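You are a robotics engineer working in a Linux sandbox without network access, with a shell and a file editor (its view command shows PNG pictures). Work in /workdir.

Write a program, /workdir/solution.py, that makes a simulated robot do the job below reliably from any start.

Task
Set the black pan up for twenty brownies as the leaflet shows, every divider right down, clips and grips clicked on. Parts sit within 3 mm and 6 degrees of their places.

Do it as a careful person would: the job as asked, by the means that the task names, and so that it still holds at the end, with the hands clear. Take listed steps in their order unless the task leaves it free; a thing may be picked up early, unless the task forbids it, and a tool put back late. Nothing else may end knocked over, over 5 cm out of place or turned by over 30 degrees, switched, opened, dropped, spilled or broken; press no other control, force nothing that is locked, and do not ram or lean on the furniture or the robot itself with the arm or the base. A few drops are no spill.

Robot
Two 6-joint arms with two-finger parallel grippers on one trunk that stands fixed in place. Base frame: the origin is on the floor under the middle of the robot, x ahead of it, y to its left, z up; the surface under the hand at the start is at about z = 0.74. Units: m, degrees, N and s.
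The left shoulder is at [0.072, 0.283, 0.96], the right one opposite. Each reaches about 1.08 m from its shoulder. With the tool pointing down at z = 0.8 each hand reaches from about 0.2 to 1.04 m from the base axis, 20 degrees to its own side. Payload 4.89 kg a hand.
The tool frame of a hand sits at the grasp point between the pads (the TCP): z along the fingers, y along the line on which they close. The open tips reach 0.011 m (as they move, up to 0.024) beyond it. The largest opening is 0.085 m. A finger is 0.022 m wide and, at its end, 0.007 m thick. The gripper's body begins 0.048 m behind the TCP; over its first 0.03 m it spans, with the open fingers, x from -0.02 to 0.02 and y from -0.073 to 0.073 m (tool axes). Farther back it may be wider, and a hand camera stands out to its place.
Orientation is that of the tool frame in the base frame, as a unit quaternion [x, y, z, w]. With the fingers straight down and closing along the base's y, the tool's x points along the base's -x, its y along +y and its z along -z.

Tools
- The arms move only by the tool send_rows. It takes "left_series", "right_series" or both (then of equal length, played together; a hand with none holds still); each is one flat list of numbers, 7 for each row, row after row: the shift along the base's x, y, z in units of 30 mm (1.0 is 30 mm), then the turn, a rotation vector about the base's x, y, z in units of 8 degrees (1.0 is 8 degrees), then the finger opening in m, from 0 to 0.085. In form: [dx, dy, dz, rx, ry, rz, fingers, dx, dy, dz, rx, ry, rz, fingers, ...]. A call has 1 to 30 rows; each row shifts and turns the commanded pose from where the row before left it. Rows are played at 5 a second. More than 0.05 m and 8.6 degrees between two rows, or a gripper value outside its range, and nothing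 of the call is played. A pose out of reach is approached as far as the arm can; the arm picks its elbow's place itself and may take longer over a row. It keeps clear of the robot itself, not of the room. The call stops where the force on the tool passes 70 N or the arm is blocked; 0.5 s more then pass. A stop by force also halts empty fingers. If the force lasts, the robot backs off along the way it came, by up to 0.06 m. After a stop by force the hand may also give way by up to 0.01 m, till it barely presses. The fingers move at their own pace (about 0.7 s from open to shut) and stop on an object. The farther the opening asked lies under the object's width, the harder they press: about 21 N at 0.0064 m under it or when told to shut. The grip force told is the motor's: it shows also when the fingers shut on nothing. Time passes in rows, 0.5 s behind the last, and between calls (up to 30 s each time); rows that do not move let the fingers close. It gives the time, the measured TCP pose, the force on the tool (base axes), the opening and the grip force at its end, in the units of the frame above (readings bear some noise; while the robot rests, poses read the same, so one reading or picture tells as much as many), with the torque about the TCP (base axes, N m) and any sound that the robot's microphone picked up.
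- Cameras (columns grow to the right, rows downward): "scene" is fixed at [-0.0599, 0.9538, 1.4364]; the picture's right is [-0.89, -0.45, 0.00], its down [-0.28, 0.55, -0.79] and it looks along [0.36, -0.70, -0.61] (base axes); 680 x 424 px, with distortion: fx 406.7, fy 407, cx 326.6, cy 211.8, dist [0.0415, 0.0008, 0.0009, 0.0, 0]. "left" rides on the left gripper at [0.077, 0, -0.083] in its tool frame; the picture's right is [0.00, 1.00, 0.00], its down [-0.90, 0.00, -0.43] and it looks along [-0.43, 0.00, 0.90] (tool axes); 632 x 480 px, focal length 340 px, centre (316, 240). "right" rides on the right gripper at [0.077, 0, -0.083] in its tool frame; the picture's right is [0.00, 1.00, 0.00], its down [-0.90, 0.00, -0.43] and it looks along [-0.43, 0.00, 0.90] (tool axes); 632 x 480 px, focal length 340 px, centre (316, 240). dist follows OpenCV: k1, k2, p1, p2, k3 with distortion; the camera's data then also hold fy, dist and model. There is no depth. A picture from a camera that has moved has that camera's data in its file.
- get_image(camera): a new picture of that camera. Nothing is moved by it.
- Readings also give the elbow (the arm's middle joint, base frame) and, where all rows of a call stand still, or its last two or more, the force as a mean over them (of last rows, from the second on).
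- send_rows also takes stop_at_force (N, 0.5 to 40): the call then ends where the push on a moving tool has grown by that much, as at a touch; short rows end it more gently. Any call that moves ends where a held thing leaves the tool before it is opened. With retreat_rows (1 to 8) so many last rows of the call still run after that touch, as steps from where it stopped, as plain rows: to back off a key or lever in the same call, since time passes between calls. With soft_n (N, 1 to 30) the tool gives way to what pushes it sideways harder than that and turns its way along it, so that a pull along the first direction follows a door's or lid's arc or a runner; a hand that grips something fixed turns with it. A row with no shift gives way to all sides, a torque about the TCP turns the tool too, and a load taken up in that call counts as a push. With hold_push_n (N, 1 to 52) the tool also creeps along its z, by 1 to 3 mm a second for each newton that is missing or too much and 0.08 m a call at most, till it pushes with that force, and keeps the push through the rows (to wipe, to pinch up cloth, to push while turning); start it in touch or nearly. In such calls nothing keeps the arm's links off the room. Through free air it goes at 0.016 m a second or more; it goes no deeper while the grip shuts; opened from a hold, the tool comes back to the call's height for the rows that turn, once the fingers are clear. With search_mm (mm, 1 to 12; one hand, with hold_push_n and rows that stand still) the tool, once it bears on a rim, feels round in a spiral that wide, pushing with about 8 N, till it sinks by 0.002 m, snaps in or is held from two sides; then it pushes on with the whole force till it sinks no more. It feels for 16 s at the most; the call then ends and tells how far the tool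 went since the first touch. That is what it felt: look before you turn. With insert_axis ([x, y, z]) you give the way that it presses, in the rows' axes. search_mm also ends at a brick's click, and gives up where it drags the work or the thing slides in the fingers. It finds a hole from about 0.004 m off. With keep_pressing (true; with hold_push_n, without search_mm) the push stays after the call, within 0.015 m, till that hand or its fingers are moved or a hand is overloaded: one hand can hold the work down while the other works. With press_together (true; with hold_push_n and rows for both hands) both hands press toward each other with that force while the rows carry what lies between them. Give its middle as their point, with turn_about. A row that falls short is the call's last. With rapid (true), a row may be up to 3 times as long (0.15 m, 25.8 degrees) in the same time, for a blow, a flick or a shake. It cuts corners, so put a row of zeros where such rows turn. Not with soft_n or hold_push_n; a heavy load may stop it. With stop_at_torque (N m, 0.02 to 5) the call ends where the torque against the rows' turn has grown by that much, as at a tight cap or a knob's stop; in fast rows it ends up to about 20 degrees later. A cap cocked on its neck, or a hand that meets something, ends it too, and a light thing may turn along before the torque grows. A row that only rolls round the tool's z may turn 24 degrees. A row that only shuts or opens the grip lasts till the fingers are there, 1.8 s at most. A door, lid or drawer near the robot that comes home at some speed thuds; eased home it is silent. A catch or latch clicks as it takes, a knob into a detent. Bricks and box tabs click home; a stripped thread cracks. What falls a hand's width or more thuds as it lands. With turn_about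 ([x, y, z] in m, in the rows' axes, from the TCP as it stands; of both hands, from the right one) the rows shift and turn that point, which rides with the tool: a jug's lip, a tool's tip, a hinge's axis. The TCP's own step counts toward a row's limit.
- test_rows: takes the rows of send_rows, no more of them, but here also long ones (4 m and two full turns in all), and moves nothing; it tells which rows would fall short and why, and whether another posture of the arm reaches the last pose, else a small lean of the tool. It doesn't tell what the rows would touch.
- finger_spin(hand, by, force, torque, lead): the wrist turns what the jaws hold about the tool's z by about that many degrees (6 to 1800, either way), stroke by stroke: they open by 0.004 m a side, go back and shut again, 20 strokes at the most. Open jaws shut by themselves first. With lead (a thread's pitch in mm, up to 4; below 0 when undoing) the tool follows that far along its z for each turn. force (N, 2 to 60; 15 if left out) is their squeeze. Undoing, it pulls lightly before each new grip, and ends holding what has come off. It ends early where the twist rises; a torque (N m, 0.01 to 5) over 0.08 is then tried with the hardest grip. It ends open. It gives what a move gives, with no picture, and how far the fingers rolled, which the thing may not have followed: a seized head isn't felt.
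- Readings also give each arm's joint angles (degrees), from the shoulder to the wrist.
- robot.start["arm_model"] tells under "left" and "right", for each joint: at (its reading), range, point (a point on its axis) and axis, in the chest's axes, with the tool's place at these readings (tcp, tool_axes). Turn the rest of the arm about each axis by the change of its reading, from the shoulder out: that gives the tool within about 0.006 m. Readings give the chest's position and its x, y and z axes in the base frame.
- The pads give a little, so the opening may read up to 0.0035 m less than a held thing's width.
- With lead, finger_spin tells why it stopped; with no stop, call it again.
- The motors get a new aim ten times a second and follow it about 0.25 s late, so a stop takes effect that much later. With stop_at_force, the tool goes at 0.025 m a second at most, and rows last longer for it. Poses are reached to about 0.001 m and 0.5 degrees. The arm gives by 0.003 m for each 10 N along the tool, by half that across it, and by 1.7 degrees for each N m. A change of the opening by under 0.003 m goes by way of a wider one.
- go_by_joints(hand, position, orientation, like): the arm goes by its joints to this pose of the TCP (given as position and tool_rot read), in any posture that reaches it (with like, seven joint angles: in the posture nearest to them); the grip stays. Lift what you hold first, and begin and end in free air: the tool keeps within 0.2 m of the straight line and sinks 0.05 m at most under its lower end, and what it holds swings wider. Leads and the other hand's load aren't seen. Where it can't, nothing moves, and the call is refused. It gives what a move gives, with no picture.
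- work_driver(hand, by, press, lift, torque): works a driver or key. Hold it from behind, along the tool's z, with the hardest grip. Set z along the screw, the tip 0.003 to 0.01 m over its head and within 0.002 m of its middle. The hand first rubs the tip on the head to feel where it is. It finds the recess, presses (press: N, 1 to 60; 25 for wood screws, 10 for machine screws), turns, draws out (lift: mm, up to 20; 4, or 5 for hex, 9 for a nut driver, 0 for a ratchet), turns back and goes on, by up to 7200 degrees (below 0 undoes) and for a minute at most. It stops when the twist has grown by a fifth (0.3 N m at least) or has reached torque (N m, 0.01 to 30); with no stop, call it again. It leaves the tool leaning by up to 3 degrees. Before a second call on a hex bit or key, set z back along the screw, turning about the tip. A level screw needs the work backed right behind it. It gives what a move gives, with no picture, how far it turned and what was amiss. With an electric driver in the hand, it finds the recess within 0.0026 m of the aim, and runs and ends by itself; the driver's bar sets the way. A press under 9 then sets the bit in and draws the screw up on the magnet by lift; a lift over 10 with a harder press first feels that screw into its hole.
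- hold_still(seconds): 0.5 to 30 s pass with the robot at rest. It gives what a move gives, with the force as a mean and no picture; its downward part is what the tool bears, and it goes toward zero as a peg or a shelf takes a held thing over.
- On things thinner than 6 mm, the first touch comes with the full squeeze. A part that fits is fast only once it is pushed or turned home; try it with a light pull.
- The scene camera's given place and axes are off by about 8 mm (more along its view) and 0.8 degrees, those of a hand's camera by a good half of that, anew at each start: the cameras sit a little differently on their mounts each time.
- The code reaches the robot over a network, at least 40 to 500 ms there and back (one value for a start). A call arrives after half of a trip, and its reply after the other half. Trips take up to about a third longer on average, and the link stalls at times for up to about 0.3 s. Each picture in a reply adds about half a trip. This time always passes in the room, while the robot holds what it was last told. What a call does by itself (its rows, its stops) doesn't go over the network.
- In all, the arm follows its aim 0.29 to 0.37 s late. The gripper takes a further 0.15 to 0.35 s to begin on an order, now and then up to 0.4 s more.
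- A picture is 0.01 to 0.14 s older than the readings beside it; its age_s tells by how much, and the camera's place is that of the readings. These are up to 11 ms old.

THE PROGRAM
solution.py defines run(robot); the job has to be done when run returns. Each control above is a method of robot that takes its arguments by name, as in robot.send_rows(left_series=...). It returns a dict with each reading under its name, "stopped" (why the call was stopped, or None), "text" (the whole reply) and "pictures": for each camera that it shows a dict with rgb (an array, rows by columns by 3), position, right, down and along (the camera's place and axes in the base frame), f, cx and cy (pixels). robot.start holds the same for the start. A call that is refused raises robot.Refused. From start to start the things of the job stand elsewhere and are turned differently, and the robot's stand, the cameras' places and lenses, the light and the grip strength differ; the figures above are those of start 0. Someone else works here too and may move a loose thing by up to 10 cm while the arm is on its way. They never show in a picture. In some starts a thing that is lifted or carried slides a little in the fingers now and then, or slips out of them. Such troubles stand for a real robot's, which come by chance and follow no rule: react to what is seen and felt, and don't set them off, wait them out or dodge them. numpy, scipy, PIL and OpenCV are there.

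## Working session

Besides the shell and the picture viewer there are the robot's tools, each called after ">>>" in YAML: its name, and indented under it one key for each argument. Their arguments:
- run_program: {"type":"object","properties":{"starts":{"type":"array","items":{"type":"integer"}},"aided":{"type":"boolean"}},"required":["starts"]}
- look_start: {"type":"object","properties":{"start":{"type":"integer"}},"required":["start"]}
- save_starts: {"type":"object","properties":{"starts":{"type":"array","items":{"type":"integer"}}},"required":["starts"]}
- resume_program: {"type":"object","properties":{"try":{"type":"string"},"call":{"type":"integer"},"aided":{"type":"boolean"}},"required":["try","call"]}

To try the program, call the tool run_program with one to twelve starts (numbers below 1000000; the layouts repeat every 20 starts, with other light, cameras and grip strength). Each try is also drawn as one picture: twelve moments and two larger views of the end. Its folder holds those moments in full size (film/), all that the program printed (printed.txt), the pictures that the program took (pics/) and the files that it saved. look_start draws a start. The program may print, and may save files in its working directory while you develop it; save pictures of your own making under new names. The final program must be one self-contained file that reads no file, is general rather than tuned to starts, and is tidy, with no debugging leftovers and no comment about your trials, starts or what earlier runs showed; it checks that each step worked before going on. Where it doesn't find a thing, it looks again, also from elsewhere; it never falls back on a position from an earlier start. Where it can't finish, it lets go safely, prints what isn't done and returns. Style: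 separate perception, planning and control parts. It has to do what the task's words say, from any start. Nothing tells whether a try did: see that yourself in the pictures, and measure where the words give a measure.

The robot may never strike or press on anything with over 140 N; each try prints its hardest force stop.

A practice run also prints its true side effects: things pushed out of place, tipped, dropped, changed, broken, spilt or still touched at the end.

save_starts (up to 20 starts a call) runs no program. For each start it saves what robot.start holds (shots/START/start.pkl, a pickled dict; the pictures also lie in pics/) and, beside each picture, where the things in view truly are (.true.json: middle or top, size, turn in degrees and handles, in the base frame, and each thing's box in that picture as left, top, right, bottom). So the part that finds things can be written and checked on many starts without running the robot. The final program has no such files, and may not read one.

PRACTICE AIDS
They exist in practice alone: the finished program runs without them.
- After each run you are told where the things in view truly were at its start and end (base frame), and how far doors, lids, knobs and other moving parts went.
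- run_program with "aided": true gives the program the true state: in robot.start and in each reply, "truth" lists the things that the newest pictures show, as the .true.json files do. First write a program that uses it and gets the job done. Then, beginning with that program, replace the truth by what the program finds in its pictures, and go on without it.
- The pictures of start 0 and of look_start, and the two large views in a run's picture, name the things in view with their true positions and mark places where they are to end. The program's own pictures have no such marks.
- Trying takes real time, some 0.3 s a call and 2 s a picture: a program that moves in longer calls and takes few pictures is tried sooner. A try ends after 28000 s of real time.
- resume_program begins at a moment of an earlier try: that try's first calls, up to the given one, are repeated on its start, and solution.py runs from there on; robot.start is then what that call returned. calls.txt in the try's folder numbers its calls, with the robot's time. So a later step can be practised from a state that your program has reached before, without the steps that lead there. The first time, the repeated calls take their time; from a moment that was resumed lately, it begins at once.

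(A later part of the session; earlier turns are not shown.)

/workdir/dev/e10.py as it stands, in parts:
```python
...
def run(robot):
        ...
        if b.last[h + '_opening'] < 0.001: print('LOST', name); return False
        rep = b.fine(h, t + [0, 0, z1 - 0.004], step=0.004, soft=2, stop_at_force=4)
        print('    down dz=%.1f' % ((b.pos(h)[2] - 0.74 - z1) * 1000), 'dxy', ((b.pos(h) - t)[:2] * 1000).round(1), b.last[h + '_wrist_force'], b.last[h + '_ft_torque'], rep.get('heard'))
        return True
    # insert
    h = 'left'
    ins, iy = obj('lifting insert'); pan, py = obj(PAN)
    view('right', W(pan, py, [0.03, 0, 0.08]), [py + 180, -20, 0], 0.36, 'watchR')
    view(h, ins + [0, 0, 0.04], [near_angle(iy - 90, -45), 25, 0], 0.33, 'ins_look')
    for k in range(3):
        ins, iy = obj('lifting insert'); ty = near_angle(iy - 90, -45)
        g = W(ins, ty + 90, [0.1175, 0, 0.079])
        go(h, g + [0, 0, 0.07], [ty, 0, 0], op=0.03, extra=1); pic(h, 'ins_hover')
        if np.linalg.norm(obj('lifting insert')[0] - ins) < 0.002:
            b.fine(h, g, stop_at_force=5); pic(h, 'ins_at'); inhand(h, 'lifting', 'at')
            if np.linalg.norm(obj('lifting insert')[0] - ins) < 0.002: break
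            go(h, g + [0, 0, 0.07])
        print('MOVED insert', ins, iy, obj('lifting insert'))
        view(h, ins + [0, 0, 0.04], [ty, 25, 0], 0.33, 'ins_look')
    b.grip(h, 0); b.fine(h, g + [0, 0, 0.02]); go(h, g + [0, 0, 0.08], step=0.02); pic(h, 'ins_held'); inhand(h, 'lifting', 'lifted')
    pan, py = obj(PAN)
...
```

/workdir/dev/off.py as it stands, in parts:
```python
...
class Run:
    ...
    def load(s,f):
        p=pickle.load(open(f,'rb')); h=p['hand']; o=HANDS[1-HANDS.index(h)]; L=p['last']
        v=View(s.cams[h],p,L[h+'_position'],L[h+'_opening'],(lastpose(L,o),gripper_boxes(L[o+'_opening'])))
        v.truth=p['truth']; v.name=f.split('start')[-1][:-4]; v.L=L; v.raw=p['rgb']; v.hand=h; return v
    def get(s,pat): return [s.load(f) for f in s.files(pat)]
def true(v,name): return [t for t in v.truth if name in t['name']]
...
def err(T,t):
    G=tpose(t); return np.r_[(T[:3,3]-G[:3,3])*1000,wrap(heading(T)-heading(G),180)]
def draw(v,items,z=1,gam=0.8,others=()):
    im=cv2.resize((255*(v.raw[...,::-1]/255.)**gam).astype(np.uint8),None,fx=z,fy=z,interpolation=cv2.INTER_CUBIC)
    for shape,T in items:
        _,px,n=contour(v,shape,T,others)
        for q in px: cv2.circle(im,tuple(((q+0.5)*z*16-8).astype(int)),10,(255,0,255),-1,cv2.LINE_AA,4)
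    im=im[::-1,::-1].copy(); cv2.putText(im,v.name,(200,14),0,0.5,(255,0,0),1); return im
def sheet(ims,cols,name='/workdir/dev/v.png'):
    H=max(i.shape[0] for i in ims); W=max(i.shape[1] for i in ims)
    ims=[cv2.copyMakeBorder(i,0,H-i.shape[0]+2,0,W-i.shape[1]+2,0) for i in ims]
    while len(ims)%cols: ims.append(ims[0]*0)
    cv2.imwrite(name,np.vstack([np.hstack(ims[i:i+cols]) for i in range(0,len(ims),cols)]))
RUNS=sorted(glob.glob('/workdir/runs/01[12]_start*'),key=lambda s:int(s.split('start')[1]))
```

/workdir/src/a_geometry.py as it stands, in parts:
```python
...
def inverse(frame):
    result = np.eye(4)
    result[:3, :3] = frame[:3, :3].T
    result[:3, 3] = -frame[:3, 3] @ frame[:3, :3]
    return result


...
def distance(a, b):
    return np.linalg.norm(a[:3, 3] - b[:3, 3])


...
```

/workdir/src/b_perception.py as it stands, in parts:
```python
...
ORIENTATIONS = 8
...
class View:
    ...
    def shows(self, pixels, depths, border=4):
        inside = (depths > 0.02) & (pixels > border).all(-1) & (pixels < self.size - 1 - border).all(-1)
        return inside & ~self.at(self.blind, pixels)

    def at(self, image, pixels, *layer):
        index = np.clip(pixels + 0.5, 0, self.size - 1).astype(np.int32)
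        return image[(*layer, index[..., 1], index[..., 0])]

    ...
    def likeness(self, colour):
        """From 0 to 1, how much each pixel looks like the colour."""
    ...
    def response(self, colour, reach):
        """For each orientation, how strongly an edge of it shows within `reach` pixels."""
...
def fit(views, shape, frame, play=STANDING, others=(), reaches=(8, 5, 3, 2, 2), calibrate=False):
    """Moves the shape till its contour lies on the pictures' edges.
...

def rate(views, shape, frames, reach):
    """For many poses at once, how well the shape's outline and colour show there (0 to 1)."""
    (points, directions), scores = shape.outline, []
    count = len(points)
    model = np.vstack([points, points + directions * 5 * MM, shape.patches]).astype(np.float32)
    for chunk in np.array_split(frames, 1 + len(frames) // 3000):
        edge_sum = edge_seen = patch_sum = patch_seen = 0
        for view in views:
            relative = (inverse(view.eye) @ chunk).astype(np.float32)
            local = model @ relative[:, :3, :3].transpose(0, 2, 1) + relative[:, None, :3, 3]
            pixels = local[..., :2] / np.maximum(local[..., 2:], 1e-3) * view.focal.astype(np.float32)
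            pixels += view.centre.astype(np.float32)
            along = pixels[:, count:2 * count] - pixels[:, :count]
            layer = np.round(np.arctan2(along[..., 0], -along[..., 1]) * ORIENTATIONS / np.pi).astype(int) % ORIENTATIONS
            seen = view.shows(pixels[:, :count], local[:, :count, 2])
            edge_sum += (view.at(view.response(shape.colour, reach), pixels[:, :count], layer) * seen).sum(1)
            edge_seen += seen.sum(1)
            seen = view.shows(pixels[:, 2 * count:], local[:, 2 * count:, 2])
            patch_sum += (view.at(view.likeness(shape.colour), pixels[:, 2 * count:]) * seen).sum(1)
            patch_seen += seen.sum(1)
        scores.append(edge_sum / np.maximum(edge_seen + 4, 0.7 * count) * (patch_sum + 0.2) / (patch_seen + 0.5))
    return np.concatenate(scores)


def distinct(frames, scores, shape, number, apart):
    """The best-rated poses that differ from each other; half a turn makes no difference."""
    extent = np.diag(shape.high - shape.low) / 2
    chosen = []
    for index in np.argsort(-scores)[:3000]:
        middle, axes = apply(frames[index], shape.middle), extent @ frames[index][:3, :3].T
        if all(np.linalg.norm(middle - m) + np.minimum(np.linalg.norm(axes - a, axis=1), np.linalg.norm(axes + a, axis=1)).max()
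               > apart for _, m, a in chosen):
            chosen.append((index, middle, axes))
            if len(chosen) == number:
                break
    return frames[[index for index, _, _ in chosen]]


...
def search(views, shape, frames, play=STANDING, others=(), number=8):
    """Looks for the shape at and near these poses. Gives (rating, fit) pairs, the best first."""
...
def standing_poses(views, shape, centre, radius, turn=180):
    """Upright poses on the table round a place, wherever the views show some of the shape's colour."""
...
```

```bash
cd /workdir; python3 - <<'EOF'
s=open('src/b_perception.py').read()
a=s.index('def rate('); b=s.index('def distinct(')
s=s[:a]+'''def rate(views, shape, frames, reach):
    """For many poses at once, how well the shape's colour and outline show there (0 to 1)."""
    points, directions = shape.outline
    scores = []

    def project(view, chunk, model):
        relative = (inverse(view.eye) @ chunk).astype(np.float32)
        local = model.astype(np.float32) @ relative[:, :3, :3].transpose(0, 2, 1) + relative[:, None, :3, 3]
        pixels = local[..., :2] / np.maximum(local[..., 2:], 1e-3) * np.float32(view.focal) + np.float32(view.centre)
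        return pixels, view.shows(pixels, local[..., 2])

    for chunk in np.array_split(frames, 1 + len(frames) // 3000):
        total = count = 0
        for view in views:
            pixels, seen = project(view, chunk, shape.patches)
            total, count = total + (view.at(view.likeness(shape.colour), pixels) * seen).sum(1), count + seen.sum(1)
        score = (total + 0.2) / (count + 0.5)
        likely = score > 0.4
        total = count = 0
        for view in views:
            pixels, seen = project(view, chunk[likely], points)
            along = project(view, chunk[likely], points + directions * 5 * MM)[0] - pixels
            layer = np.round(np.arctan2(along[..., 0], -along[..., 1]) * ORIENTATIONS / np.pi).astype(int) % ORIENTATIONS
            total, count = total + (view.at(view.response(shape.colour, reach), pixels, layer) * seen).sum(1), count + seen.sum(1)
        score[likely] *= total / np.maximum(count + 4, 0.7 * len(points))
        scores.append(score * likely)
    return np.concatenate(scores)


'''+s[b:]
open('src/b_perception.py','w').write(s)
EOF
cat > dev/t2.py <<'EOF'
exec(open('/workdir/dev/off.py').read())
out={}
for d in RUNS:
    r=Run(d); V=r.get('survey?'); t0=time.time()
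    F=search(V,PAN,standing_poses(V,PAN,(0.5,0.13),0.25),number=3); t1=time.time()
    t=true(V[1],'pan')[0]; T=F[0][1].pose
    C=r.get('cal??')+V; f=fit(C,PAN,T,reaches=(14,10,6,4,3,2,2),calibrate=True)
    print(d[-7:],err(f.pose,t),'sup %.2f'%f.support,f.spread[[0,1,5]]*[1000,1000,57],'%.1f %.1fs'%(t1-t0,time.time()-t1))
    out[d]=({h:r.cams[h].mount for h in HANDS},f.pose)
pickle.dump(out,open('/workdir/dev/cal.pkl','wb'))
EOF
python3 dev/t2.py
cat >> dev/off.py <<'EOF'
def calibrated(d):
    r=Run(d); M,r.pan=pickle.load(open('/workdir/dev/cal.pkl','rb'))[d]
    for h in HANDS: r.cams[h].mount=M[h]
    return r
def rep(F): return ' '.join('%.2f/%.2f'%(a,f.support) for a,f in F[:4])
EOF
cat > dev/t3.py <<'EOF'
exec(open('/workdir/dev/off.py').read())
ims=[]
for d in RUNS:
    r=calibrated(d); V=r.get('survey?'); print(d[-7:])
    t0=time.time(); fr=standing_poses(V,INSERT,(0.5,0.55),0.25); fr=fr[np.linalg.norm(fr[:,:2,3]-r.pan[:2,3],axis=1)>0.17]
    F=search(V,INSERT,fr,others=[(PAN,r.pan)],number=4); t=true(V[0],'insert')[0]; I=F[0][1].pose
    print('   ins',rep(F),err(I,t),'%.1fs'%(time.time()-t0), 'look',[ (lambda f:(err(f.pose,t),round(float(f.support),2)))(fit([v],INSERT,I,reaches=(4,3,2,2))) for v in r.get('ins_look')[:1]+r.get('ins_hover')[:1]+r.get('ins_at')[:1]])
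    t0=time.time(); F=search(V,HOLDER,standing_poses(V,HOLDER,(0.45,-0.2),0.25),others=[(PAN,r.pan)],number=4); t=true(V[1],'holder')[0]; H=F[0][1].pose
    print('   hol',rep(F),err(H,t),'%.1fs'%(time.time()-t0))
    items=[(INSERT,I),(HOLDER,H)]
    for S,n in ((CLIP,'clip'),(GRIP,'grip')):
        t0=time.time(); F=search(V,S,standing_poses(V,S,(0.35,0.13),0.42),others=[(PAN,r.pan)],number=10)
        T=true(V[0],n)+true(V[1],n); K=[]
        for a,f in F:
            if all(distance(f.pose,g.pose)>0.015 for _,g in K): K.append((a,f))
        print('  ',n,rep(K),[min((err(f.pose,t) for t in T),key=np.linalg.norm) for a,f in K[:2]],'%.1fs'%(time.time()-t0))
        items+=[(S,f.pose) for a,f in K[:2]]
    ims.append(draw(V[1],items))
sheet(ims[:9],3)
EOF
python3 dev/t3.py | sed 's/array//g'
```

```text
_start1 [ 0.32 -0.4  -0.   -0.23] sup 0.98 [0.05 0.04 0.04] 5.1 3.1s
_start2 [-0.18  0.14 -0.   -0.26] sup 0.98 [0.05 0.04 0.04] 5.4 3.0s
_start3 [ 0.23  0.31 -0.   -0.32] sup 0.96 [0.05 0.04 0.04] 4.9 3.2s
_start4 [ 0.01  0.05 -0.   -0.24] sup 0.97 [0.05 0.04 0.04] 4.9 3.0s
_start5 [ 0.53  0.33 -0.   -0.4 ] sup 0.92 [0.05 0.04 0.04] 5.2 3.5s
_start6 [ 0.07 -0.01 -0.   -0.02] sup 0.98 [0.05 0.04 0.04] 5.2 3.4s
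_start7 [ 0.33  0.36 -0.   -0.35] sup 0.99 [0.05 0.04 0.05] 5.2 3.0s
_start8 [ 0.14  0.54 -0.   -0.22] sup 0.96 [0.05 0.04 0.04] 5.6 3.1s
_start9 [-0.1  -0.12 -0.   -0.5 ] sup 0.97 [0.05 0.04 0.04] 5.3 3.1s
start10 [-0.04 -0.21 -0.   -0.45] sup 0.96 [0.05 0.04 0.04] 4.9 3.0s
start11 [-0.05 -0.41 -0.   -0.28] sup 0.95 [0.05 0.04 0.04] 5.2 3.0s
start12 [-0.23  0.03 -0.   -0.26] sup 0.98 [0.05 0.04 0.04] 4.8 2.8s
start13 [ 0.09 -0.42 -0.    0.19] sup 0.98 [0.05 0.04 0.05] 4.7 2.8s
start14 [-0.23  0.25  0.    0.18] sup 0.96 [0.05 0.04 0.04] 4.9 3.0s
_start1
   ins 0.73/0.94 0.73/0.94 0.73/0.94 0.73/0.89 [ 0.73  0.57 -0.    0.63] 8.8s look [(([ 0.12,  0.81, -0.  ,  0.47]), 0.95), (([-0.2 ,  0.02, -0.  ,  0.37]), 0.98), (([0.21, 0.73, 0.  , 0.55]), 0.75)]
   hol 0.60/0.78 0.60/0.78 0.59/0.78 0.59/0.77 [ 0.21  0.64 -0.    0.38] 3.7s
   clip 0.77/0.99 0.55/0.99 [([ 0.03, -0.29,  0.  ,  0.08]), ([-0.47, -0.79,  0.  ,  0.72])] 4.2s
   grip 0.77/1.00 0.63/0.99 [([-0.23, -0.14, -0.  ,  0.14]), ([-0.51, -0.33,  0.  ,  0.3 ])] 4.2s
_start2
   ins 0.75/0.98 0.75/0.98 0.75/0.98 0.75/0.98 [ 0.86  0.71 -0.    0.32] 8.7s look [(([ 0.81, -0.13, -0.  ,  0.27]), 0.89), (([ 0.51, -0.99, -0.  ,  0.35]), 0.97), (([ 0.86,  0.71, -0.  ,  0.32]), 0.0)]
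   hol 0.60/0.96 0.60/0.95 0.60/0.95 0.51/0.72 [-0.08 -0.43 -0.    0.04] 3.7s
   clip 0.77/1.00 0.68/0.98 [([ 0.01, -0.5 ,  0.  , -0.1 ]), ([ 0.2 , -0.37,  0.  ,  0.08])] 3.9s
   grip 0.68/1.00 0.58/0.99 [([ 0.31, -0.93,  0.  , -0.37]), ([ 0.27, -0.35,  0.  , -0.61])] 4.1s
_start3
   ins 0.76/0.92 0.76/0.92 0.76/0.92 0.76/0.92 [ 0.22 -0.45 -0.    0.18] 8.5s look [(([ 0.15, -0.46, -0.  ,  0.13]), 0.94), (([ 0.53, -0.38,  0.  ,  0.17]), 0.97), (([ 0.51, -0.3 , -0.  ,  0.02]), 0.94)]
   hol 0.55/0.86 0.55/0.85 0.55/0.85 0.55/0.85 [ 0.05 -0.47 -0.   -0.36] 3.3s
   clip 0.71/0.99 0.67/0.99 [([ 0.31,  0.08,  0.  , -0.47]), ([ 0.66, -0.47,  0.  ,  0.08])] 4.0s
   grip 0.67/1.00 0.58/1.00 [([ 0.8 , -0.36, -0.  , -0.08]), ([ 0.19,  0.09, -0.  ,  0.54])] 4.2s
_start4
   ins 0.78/0.98 0.78/0.97 0.78/0.96 0.76/0.96 [-0.01  0.42  0.   -0.15] 8.4s look [(([-0.1 ,  0.32,  0.  ,  0.1 ]), 0.96), (([-0.49, -0.2 , -0.  , -0.16]), 0.99), (([-0.39, -0.32, -0.  , -0.12]), 0.95)]
   hol 0.41/0.75 0.41/0.75 0.41/0.74 0.14/0.22 [ 3.22 -0.16 -0.   -0.48] 3.0s
   clip 0.81/1.00 0.72/1.00 [([ 1.04, -0.03, -0.  ,  0.38]), ([ 0.6 , -0.52,  0.  , -0.22])] 3.9s
   grip 0.72/1.00 0.57/1.00 [([ 1.19, -0.22,  0.  , -0.46]), ([0.33, 0.09, 0.  , 0.01])] 4.2s
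_start5
   ins 0.79/0.90 0.79/0.90 0.79/0.89 0.79/0.89 [ 1.29  0.25 -0.    0.02] 8.6s look [(([ 0.94,  0.29, -0.  , -0.21]), 0.98), (([ 1.31, -0.12, -0.  , -0.11]), 0.95), (([ 1.1 , -0.45, -0.  , -0.08]), 1.0)]
   hol 0.51/0.72 0.51/0.71 0.51/0.71 0.19/0.43 [-2.4  -0.08 -0.    0.65] 3.2s
   clip 0.79/1.00 0.72/0.98 [([0.32, 0.28, 0.  , 0.31]), ([ 0.31, -0.51, -0.  ,  0.74])] 3.9s
   grip 0.67/1.00 0.53/1.00 [([ 0.04,  0.39, -0.  , -0.3 ]), ([-0.06, -0.04,  0.  ,  0.49])] 4.4s
_start6
   ins 0.74/0.98 0.76/0.93 0.75/0.89 0.75/0.87 [ 1.11  1.26  0.   -0.19] 8.6s look [(([ 0.4 ,  0.45, -0.  , -0.09]), 0.9), (([ 0.04, -0.36, -0.  , -0.2 ]), 0.84), (([ 0.6 ,  2.58, -0.  , -0.43]), 0.7)]
   hol 0.53/0.84 0.53/0.84 0.53/0.84 0.28/0.46 [-0.53  0.37 -0.    0.13] 3.5s
   clip 0.82/0.99 0.77/0.98 [([ 0.24,  0.92,  0.  , -0.53]), ([ 0.12,  0.18, -0.  ,  0.26])] 3.9s
   grip 0.75/1.00 0.71/0.99 [([0.28, 0.68, 0.  , 0.14]), ([0.12, 1.02, 0.  , 0.27])] 3.6s
_start7
   ins 0.77/0.96 0.76/0.96 0.76/0.96 0.76/0.96 [ 0.81  2.77 -0.   -0.48] 7.9s look [(([ 0.45,  0.68,  0.  , -0.41]), 0.99), (([ 0.17,  3.01, -0.  , -0.59]), 0.62), (([ 0.14,  2.32, -0.  , -0.32]), 0.45)]
   hol 0.42/0.80 0.42/0.80 0.37/0.60 0.13/0.19 [ 1.32 -0.47 -0.    0.04] 3.1s
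   clip 0.68/1.00 0.65/1.00 [([ 0.23,  1.17,  0.  , -0.32]), ([ 0.12,  0.9 , -0.  , -0.01])] 3.6s
   grip 0.81/1.00 0.74/0.98 [([-0.13,  0.86,  0.  , -0.4 ]), ([ 0.57,  0.69,  0.  , -0.4 ])] 3.6s
_start8
   ins 0.72/1.00 0.72/1.00 0.72/1.00 0.72/1.00 [ 0.09 -0.06  0.    0.13] 7.2s look [(([ 0.1 ,  0.62, -0.  ,  0.14]), 0.94), (([-0.28,  0.66, -0.  ,  0.29]), 0.97), (([-0.05,  0.4 , -0.  ,  0.12]), 0.89)]
   hol 0.62/0.92 0.62/0.92 0.62/0.92 0.62/0.91 [-0.04  0.81 -0.    0.42] 3.2s
   clip 0.70/0.97 0.68/0.97 [([-0.26,  0.8 ,  0.  , -0.22]), ([-1.08,  0.23,  0.  , -0.16])] 3.2s
   grip 0.75/1.00 0.74/1.00 [([-0.71,  0.18,  0.  ,  0.54]), ([-1.6 ,  0.6 ,  0.  , -0.43])] 3.4s
_start9
   ins 0.79/0.89 0.78/0.88 0.78/0.88 0.78/0.87 [ 0.81  0.71 -0.    0.48] 7.0s look [(([ 0.34,  0.55, -0.  ,  0.31]), 0.98), (([ 0.49,  0.65, -0.  ,  0.1 ]), 0.99), (([ 0.51,  0.43, -0.  ,  0.16]), 0.91)]
   hol 0.58/0.92 0.58/0.92 0.57/0.92 0.57/0.92 [ 1.   -0.5  -0.   -0.44] 3.0s
   clip 0.70/0.98 0.67/0.97 [([ 0.12,  0.43, -0.  , -0.47]), ([-0.5 ,  0.75, -0.  , -0.45])] 3.6s
   grip 0.80/0.98 0.53/1.00 [([ 0.4 ,  0.26, -0.  , -0.18]), ([ 0.53, -0.18,  0.  ,  0.33])] 3.7s
start10
   ins 0.75/0.95 0.75/0.94 0.75/0.95 0.75/0.95 [ 2.4  -0.21 -0.   -0.25] 7.5s look [(([ 1.1 ,  0.02, -0.  , -0.3 ]), 0.88), (([ 0.42,  0.02, -0.  , -0.34]), 0.99), (([ 2.44,  0.29, -0.  , -0.33]), 0.62)]
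   hol 0.37/0.44 0.45/0.34 0.45/0.33 0.13/0.43 [ 1.81 -7.89 -0.   -5.5 ] 3.1s
   clip 0.81/0.91 0.73/1.00 0.00/0.42 [([ 0.39,  0.34,  0.  , -0.52]), ([ 0.44,  0.37, -0.  ,  0.15])] 3.4s
   grip 0.78/1.00 0.75/1.00 [([ 0.64, -0.02,  0.  , -0.11]), ([ 0.49,  0.76, -0.  , -0.15])] 3.0s
start11
   ins 0.76/0.92 0.76/0.92 0.76/0.92 0.76/0.91 [ 0.05  1.96 -0.    0.19] 8.0s look [(([-0.06,  0.39,  0.  , -0.14]), 0.98), (([-0.85,  0.2 , -0.  , -0.18]), 0.83), (([ 0.14,  1.85, -0.  ,  0.2 ]), 0.47)]
   hol 0.50/0.94 0.50/0.94 0.49/0.94 0.32/0.60 [-0.61 -0.95 -0.    0.06] 2.9s
   clip 0.79/0.99 0.79/0.98 [([-0.01, -0.36, -0.  , -0.24]), ([-0.04, -0.63, -0.  ,  0.14])] 3.4s
   grip 0.68/1.00 0.59/1.00 [([ 0.66, -0.07, -0.  ,  0.26]), ([-0.36, -0.69, -0.  , -0.03])] 3.8s
start12
   ins 0.79/0.97 0.79/0.97 0.79/0.97 0.79/0.97 [ 1.29  0.19 -0.    0.35] 8.0s look [(([-0.32,  0.2 , -0.  ,  0.15]), 0.94), (([ 0.38, -0.14, -0.  ,  0.14]), 0.85), (([ 0.2 ,  0.08, -0.  ,  0.16]), 0.85)]
   hol 0.45/0.75 0.45/0.74 0.45/0.74 0.24/0.60 [-0.23 -0.79 -0.    0.02] 3.0s
   clip 0.82/0.98 0.77/1.00 [([-0.35, -0.01,  0.  ,  0.13]), ([-0.14,  0.27, -0.  , -0.53])] 3.7s
   grip 0.71/1.00 0.50/1.00 [([-0.04,  0.41, -0.  , -0.28]), ([-0.15,  0.13, -0.  ,  0.38])] 3.8s
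start13
   ins 0.83/0.95 0.83/0.95 0.83/0.95 0.83/0.95 [ 1.36  0.6   0.   -0.12] 7.6s look [(([ 1.08, -0.17, -0.  ,  0.08]), 0.93), (([-0.2 , -0.57,  0.  , -0.15]), 1.0), (([-0.03, -0.48, -0.  , -0.13]), 0.98)]
   hol 0.50/0.89 0.50/0.88 0.50/0.88 0.37/0.74 [-0.55  0.11 -0.   -0.44] 2.9s
   clip 0.77/0.99 0.68/1.00 [([-0.09,  0.73,  0.  ,  0.57]), ([-0.05, -0.2 , -0.  ,  0.48])] 3.2s
   grip 0.73/1.00 0.66/0.97 [([-0.09,  0.44,  0.  , -0.34]), ([-0.48,  0.04, -0.  , -0.09])] 3.5s
start14
   ins 0.83/0.95 0.83/0.95 0.83/0.95 0.83/0.95 [ 0.53 -0.15 -0.   -0.23] 7.1s look [(([ 0.  , -0.27, -0.  , -0.16]), 0.93), (([-0.21, -0.32, -0.  , -0.29]), 0.99), (([-0.17, -0.63, -0.  , -0.18]), 0.98)]
   hol 0.51/0.90 0.51/0.90 0.51/0.90 0.51/0.90 [-0.6   0.3  -0.   -0.02] 2.8s
   clip 0.72/1.00 0.68/0.97 [([-1.01, -0.05, -0.  ,  0.14]), ([-0.37,  0.11,  0.  , -0.76])] 3.2s
   grip 0.80/1.00 0.68/1.00 [([-0.75, -0.49, -0.  ,  0.09]), ([-0.38, -0.04,  0.  ,  0.42])] 3.5s
```

```bash
cd /workdir && ls -la . src dev runs | head -100 && cat src/a_geometry.py
```

```text
.:
total 48
drwxr-xr-x  8 agent agent  4096 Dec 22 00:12 .
drwxr-xr-x 22 root  root   4096 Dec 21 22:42 ..
drwxr-xr-x  2 agent agent  4096 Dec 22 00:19 dev
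drwxr-xr-x  2 agent agent  4096 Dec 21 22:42 pics
drwxr-xr-x 25 agent agent  4096 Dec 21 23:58 runs
drwxr-xr-x 22 agent agent  4096 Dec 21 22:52 shots
-rw-r--r--  1 agent agent 12742 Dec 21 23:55 solution.py
drwxr-xr-x  2 agent agent  4096 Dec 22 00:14 src
drwxr-xr-x  3 agent agent  4096 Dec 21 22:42 start0

dev:
total 14356
drwxr-xr-x 2 agent agent    4096 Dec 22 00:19 .
drwxr-xr-x 8 agent agent    4096 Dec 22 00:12 ..
-rw-r--r-- 1 agent agent     859 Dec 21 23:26 P.pkl
-rw-r--r-- 1 agent agent     867 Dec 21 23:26 P1.pkl
-rw-r--r-- 1 agent agent    1051 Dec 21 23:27 P2.pkl
-rw-r--r-- 1 agent agent    1304 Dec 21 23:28 P3.pkl
-rw-r--r-- 1 agent agent     923 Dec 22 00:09 an.py
-rw-r--r-- 1 agent agent    7376 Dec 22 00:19 cal.pkl
-rw-r--r-- 1 agent agent     736 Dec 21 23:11 crop.py
-rw-r--r-- 1 agent agent    1080 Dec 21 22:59 e1.py
-rw-r--r-- 1 agent agent    8679 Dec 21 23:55 e10.py
-rw-r--r-- 1 agent agent    2452 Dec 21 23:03 e2.py
-rw-r--r-- 1 agent agent    1348 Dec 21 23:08 e3.py
-rw-r--r-- 1 agent agent    1650 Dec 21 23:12 e4.py
-rw-r--r-- 1 agent agent    1211 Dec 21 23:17 e5.py
-rw-r--r-- 1 agent agent    1077 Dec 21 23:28 e6.py
-rw-r--r-- 1 agent agent    1581 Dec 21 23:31 e7.py
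-rw-r--r-- 1 agent agent    1641 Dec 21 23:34 e8.py
-rw-r--r-- 1 agent agent    1920 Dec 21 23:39 e9.py
-rw-r--r-- 1 agent agent    1545 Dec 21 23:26 g1.py
-rw-r--r-- 1 agent agent    1242 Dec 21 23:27 g2.py
-rw-r--r-- 1 agent agent     647 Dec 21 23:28 g3.py
-rw-r--r-- 1 agent agent     918 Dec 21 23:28 g4.py
-rw-r--r-- 1 agent agent    7940 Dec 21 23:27 geo.py
-rw-r--r-- 1 agent agent     448 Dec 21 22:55 lay.py
-rw-r--r-- 1 agent agent    2834 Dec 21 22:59 lib0.py
-rw-r--r-- 1 agent agent    4063 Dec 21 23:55 lib1.py
-rw-r--r-- 1 agent agent 2442808 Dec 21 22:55 m0.png
-rw-r--r-- 1 agent agent 2481737 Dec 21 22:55 m12.png
-rw-r--r-- 1 agent agent  818292 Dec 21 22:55 m18.png
-rw-r--r-- 1 agent agent 2434948 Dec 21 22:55 m6.png
-rw-r--r-- 1 agent agent     506 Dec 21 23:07 mont.py
-rw-r--r-- 1 agent agent     555 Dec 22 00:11 mont2.py
-rw-r--r-- 1 agent agent    2233 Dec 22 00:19 off.py
-rw-r--r-- 1 agent agent     755 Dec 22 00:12 t1.py
-rw-r--r-- 1 agent agent     545 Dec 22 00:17 t2.py
-rw-r--r-- 1 agent agent    1338 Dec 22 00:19 t3.py
-rw-r--r-- 1 agent agent 3472627 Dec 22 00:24 v.png
-rw-r--r-- 1 agent agent  838687 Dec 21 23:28 v1.png
-rw-r--r-- 1 agent agent 2049849 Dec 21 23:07 v2.png

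runs:
total 196
drwxr-xr-x 25 agent agent  4096 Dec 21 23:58 .
drwxr-xr-x  8 agent agent  4096 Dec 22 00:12 ..
drwxr-xr-x  4 agent agent  4096 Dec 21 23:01 002_start0
drwxr-xr-x  4 agent agent  4096 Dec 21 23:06 003_start0
drwxr-xr-x  4 agent agent  4096 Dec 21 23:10 004_start0
drwxr-xr-x  4 agent agent  4096 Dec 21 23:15 005_start0
drwxr-xr-x  4 agent agent  4096 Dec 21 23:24 006_start0
drwxr-xr-x  4 agent agent  4096 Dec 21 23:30 007_start0
drwxr-xr-x  4 agent agent  4096 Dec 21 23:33 008_start0
drwxr-xr-x  4 agent agent  4096 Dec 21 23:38 009_start0
drwxr-xr-x  4 agent agent  4096 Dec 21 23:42 010_start0
drwxr-xr-x  4 agent agent  4096 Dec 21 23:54 011_start1
drwxr-xr-x  4 agent agent  4096 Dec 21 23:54 011_start2
drwxr-xr-x  4 agent agent 12288 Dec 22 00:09 012_start10
drwxr-xr-x  4 agent agent 12288 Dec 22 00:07 012_start11
drwxr-xr-x  4 agent agent 12288 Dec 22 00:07 012_start12
drwxr-xr-x  4 agent agent 12288 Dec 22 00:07 012_start13
drwxr-xr-x  4 agent agent 12288 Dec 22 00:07 012_start14
drwxr-xr-x  4 agent agent 12288 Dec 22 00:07 012_start3
drwxr-xr-x  4 agent agent 12288 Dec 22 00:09 012_start4
drwxr-xr-x  4 agent agent 12288 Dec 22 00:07 012_start5
drwxr-xr-x  4 agent agent 12288 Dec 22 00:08 012_start6
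drwxr-xr-x  4 agent agent 12288 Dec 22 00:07 012_start7
drwxr-xr-x  4 agent agent 12288 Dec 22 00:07 012_start8
drwxr-xr-x  4 agent agent 12288 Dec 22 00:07 012_start9

src:
total 40
drwxr-xr-x 2 agent agent  4096 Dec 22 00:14 .
drwxr-xr-x 8 agent agent  4096 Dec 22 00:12 ..
-rw-r--r-- 1 agent agent  8381 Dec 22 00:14 a_geometry.py
-rw-r--r-- 1 agent agent 16467 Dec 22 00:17 b_perception.py
"""Sets the divided brownie pan up: insert, long and short dividers, rim clips, handle grips.

Parts of this file: geometry, perception, planning, control, and the job that ties them together.
Poses are 4 x 4 matrices in the base frame; lengths are metres and angles degrees.
"""
import itertools

import cv2
import numpy as np
from scipy.spatial.transform import Rotation

# ======================================================================================
# Geometry
# ======================================================================================

MM = 0.001
TABLE_Z = 0.74
HANDS = ('left', 'right')


def pose(x=0.0, y=0.0, z=0.0, yaw=0.0, pitch=0.0, roll=0.0):
    result = np.eye(4)
    result[:3, :3] = Rotation.from_euler('ZYX', [yaw, pitch, roll], degrees=True).as_matrix()
    result[:3, 3] = x, y, z
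    return result


def twist(step):
    """The pose of a shift step[:3] and a rotation vector step[3:] (radians)."""
    result = np.eye(4)
    result[:3, :3] = Rotation.from_rotvec(step[3:]).as_matrix()
    result[:3, 3] = step[:3]
    return result


def untwist(frame):
    return np.r_[frame[:3, 3], Rotation.from_matrix(frame[:3, :3]).as_rotvec()]


def inverse(frame):
    result = np.eye(4)
    result[:3, :3] = frame[:3, :3].T
    result[:3, 3] = -frame[:3, 3] @ frame[:3, :3]
    return result


def apply(frame, points):
    return np.asarray(points) @ frame[:3, :3].T + frame[:3, 3]


def raised(frame, height):
    return pose(z=height) @ frame


def heading(frame):
    return np.degrees(np.arctan2(frame[1, 0], frame[0, 0]))


def tilt(frame):
    return np.degrees(np.arccos(np.clip(frame[2, 2], -1, 1)))


def distance(a, b):
    return np.linalg.norm(a[:3, 3] - b[:3, 3])


def angle(a, b):
    return np.degrees(np.linalg.norm(untwist(inverse(a) @ b)[3:]))


def wrap(degrees, period=360.0):
    return (degrees + period / 2) % period - period / 2


HALF_TURN = pose(yaw=180)
FINGERS_DOWN = pose(pitch=180)


def box(x0, x1, y0, y1, z0, z1):
    """Low and high corner of a box that is given in millimetres."""
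    return np.sort(np.array([[x0, y0, z0], [x1, y1, z1]]) * MM, axis=0)


def corners(boxes):
    pick = np.array(list(itertools.product((0, 1), repeat=3)))
    return boxes[:, pick, np.arange(3)]


def box_edges(boxes):
    pairs = [(a, a | bit) for a in range(8) for bit in (1, 2, 4) if not a & bit]
    return corners(boxes)[:, pairs].reshape(-1, 2, 3)


def sample(segments, spacing):
    """Points along the segments, and the unit direction at each."""
    points, directions = [], []
    for start, end in segments:
        length = np.linalg.norm(end - start)
        count = max(1, round(length / spacing))
        points.append(start + np.outer((np.arange(count) + 0.5) / count, end - start))
        directions.append(np.tile((end - start) / length, (count, 1)))
    return np.vstack(points), np.vstack(directions)


def path(*points):
    """Segments through points that are given in millimetres."""
    points = np.array(points) * MM
    return list(zip(points[:-1], points[1:]))


def first_hit(origin, rays, boxes):
    """For each ray, the multiple of it at which it first meets one of the boxes."""
    steps = (boxes[None] - origin) / np.where(np.abs(rays) < 1e-12, 1e-12, rays)[:, None, None, :]
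    enter, leave = steps.min(2).max(2), steps.max(2).min(2)
    return np.where((enter < leave) & (leave > 0), enter, np.inf).min(1)


class Shape:
    """A thing as boxes in its own frame: origin under its middle, x along it, z up.

    outline: the edges that show from any side above it; patches: points that show its colour.
    """

    def __init__(self, name, colour, boxes, outline, patches, spacing=4 * MM, upright_edges=True):
        self.name, self.colour, self.boxes = name, colour, np.array(boxes)
        edges = box_edges(self.boxes)
        lengths = np.abs(edges[:, 1] - edges[:, 0])
        keep = (lengths.max(1) > 6 * MM) & (upright_edges | (lengths[:, 2] == 0))
        self.points, self.directions = sample(edges[keep], spacing)
        self.outline = sample(outline, sum(np.linalg.norm(b - a) for a, b in outline) / 64)
        self.patches = np.array(patches) * MM
        self.corners = corners(self.boxes).reshape(-1, 3)
        self.low, self.high = self.corners.min(0), self.corners.max(0)
        self.middle = (self.low + self.high) / 2


def pan_shape():
    boxes, outline = [box(-123.7, 123.7, -97.7, 97.7, 4.5, 7)], []
    for s in (1, -1):
        boxes += [box(-123.7, 123.7, 94.7 * s, 97.7 * s, 4.5, 56.2), box(120.7 * s, 123.7 * s, -97.7, 97.7, 4.5, 56.2),
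                  box(123.7 * s, 163.6 * s, -45.1, 45.1, 45.6, 47.6), box(150.8 * s, 154 * s, -40, 40, 47.6, 55.5)]
        outline += path((124 * s, 45, 47), (164 * s, 45, 47), (164 * s, -45, 47), (124 * s, -45, 47))
        outline += path((124, 45 * s, 56), (124, 98 * s, 56), (-124, 98 * s, 56), (-124, 45 * s, 56))
    patches = [(x, y, 50) for x in (-110, -40, 40, 110) for y in (-85, 0, 85)] + [(-140, 0, 47), (140, 0, 47)]
    return Shape('pan', 'black', boxes, outline, patches, upright_edges=False)


def insert_shape():
    boxes, outline = [box(-119, 119, -93, 93, 0, 3)], []
    for s in (1, -1):
        boxes += [box(116 * s, 119 * s, -93, 93, 0, 42), box(116 * s, 119 * s, -26, 26, 42, 80)]
        outline += path((-116, 93 * s, 2), (116, 93 * s, 2)) + path((118 * s, -26, 80), (118 * s, 26, 80))
        outline += path((118, 93 * s, 2), (118, 93 * s, 42), (118, 26 * s, 42))
        outline += path((-118, 93 * s, 2), (-118, 93 * s, 42), (-118, 26 * s, 42))
    return Shape('insert', 'steel', boxes, outline, [(x, y, 3) for x in (-80, -27, 27, 80) for y in (-65, 0, 65)])


def holder_shape():
    boxes = [box(-80, 80, -118, 118, 0, 8), box(53, 63, -118, 118, 8, 22), box(-63, -53, -118, 118, 8, 22)]
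    outline = path((80, 118, 6), (-80, 118, 6), (-80, -118, 6), (80, -118, 6), (80, 118, 6))
    patches = [(x, y, 12) for x in (-65, 0, 65) for y in (-110, -50, 0, 50, 110)]
    return Shape('holder', 'wood', boxes, outline, patches)


def divider_shape(name, colour, half, notches, notched, whole):
    """A plate that is whole between the heights `whole` and has its notches between those of `notched`."""
    cuts = [-half] + [x + side for x in notches for side in (-1.5, 1.5)] + [half]
    boxes = [box(-half, half, -1, 1, *whole)] + [box(a, b, -1, 1, *notched) for a, b in zip(cuts[::2], cuts[1::2])]
    outline = path((-half, 0, 0), (half, 0, 0), (half, 0, 40), (-half, 0, 40), (-half, 0, 0))
    patches = [(x * half, 0, z) for x in (-0.85, -0.4, 0.4, 0.85) for z in (10, 30)]
    return Shape(name, colour, boxes, outline, patches, spacing=3 * MM)


def block_shape(name, colour, half_length, half_width, height):
    """A clip or a grip; the narrower top box stands for its rounded shoulders."""
    x, y, z = half_length, half_width, height
    boxes = [box(-x, x, -y, y, 0, z - 2), box(-x, x, 2 - y, y - 2, z - 2, z)]
    outline = path((x, y, z / 2), (-x, y, z / 2), (-x, -y, z / 2), (x, -y, z / 2), (x, y, z / 2))
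    return Shape(name, colour, boxes, outline, [(k * x, 0, z / 2) for k in (-0.8, -0.4, 0, 0.4, 0.8)], spacing=2 * MM)


LONG_ROWS, SHORT_ROWS = (46, 0, -46), (-69, -23, 23, 69)
PAN, INSERT, HOLDER = pan_shape(), insert_shape(), holder_shape()
LONG = divider_shape('long divider', 'steel', 115, SHORT_ROWS, (20, 40), (0, 20))
SHORT = divider_shape('short divider', 'brass', 92, sorted(LONG_ROWS), (0, 20), (20, 40))
CLIP = block_shape('rim clip', 'teal', 29, 10, 16)
GRIP = block_shape('handle grip', 'red', 42, 11, 18)


def tip_reach(opening):
    """How far the fingertips reach beyond the TCP; they swing back as they open."""
    return np.interp(opening, [0, 0.02, 0.04, 0.06, 0.085], [0.024, 0.0235, 0.0215, 0.018, 0.011])


def gripper_boxes(opening):
    """Fingers, linkage, body, camera and wrist in the tool frame."""
    gap, tip = opening / MM / 2, tip_reach(opening) / MM
    boxes = [box(-38, 38, -45, 45, -135, -65), box(-55, 55, -55, 55, -300, -135), box(55, 105, -25, 25, -125, -85)]
    for s in (1, -1):
        boxes += [box(-11, 11, gap * s, (gap + 8) * s, tip - 8, tip),
                  box(-11, 11, gap * s, (gap + 14) * s, tip - 40, tip - 8),
                  box(-14, 14, gap * s, (gap + 30) * s, tip - 58, tip - 37),
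                  box(-20, 20, (gap * 0.6 + 3) * s, (gap * 0.5 + 52) * s, -78, tip - 56)]
    return np.array(boxes)
```

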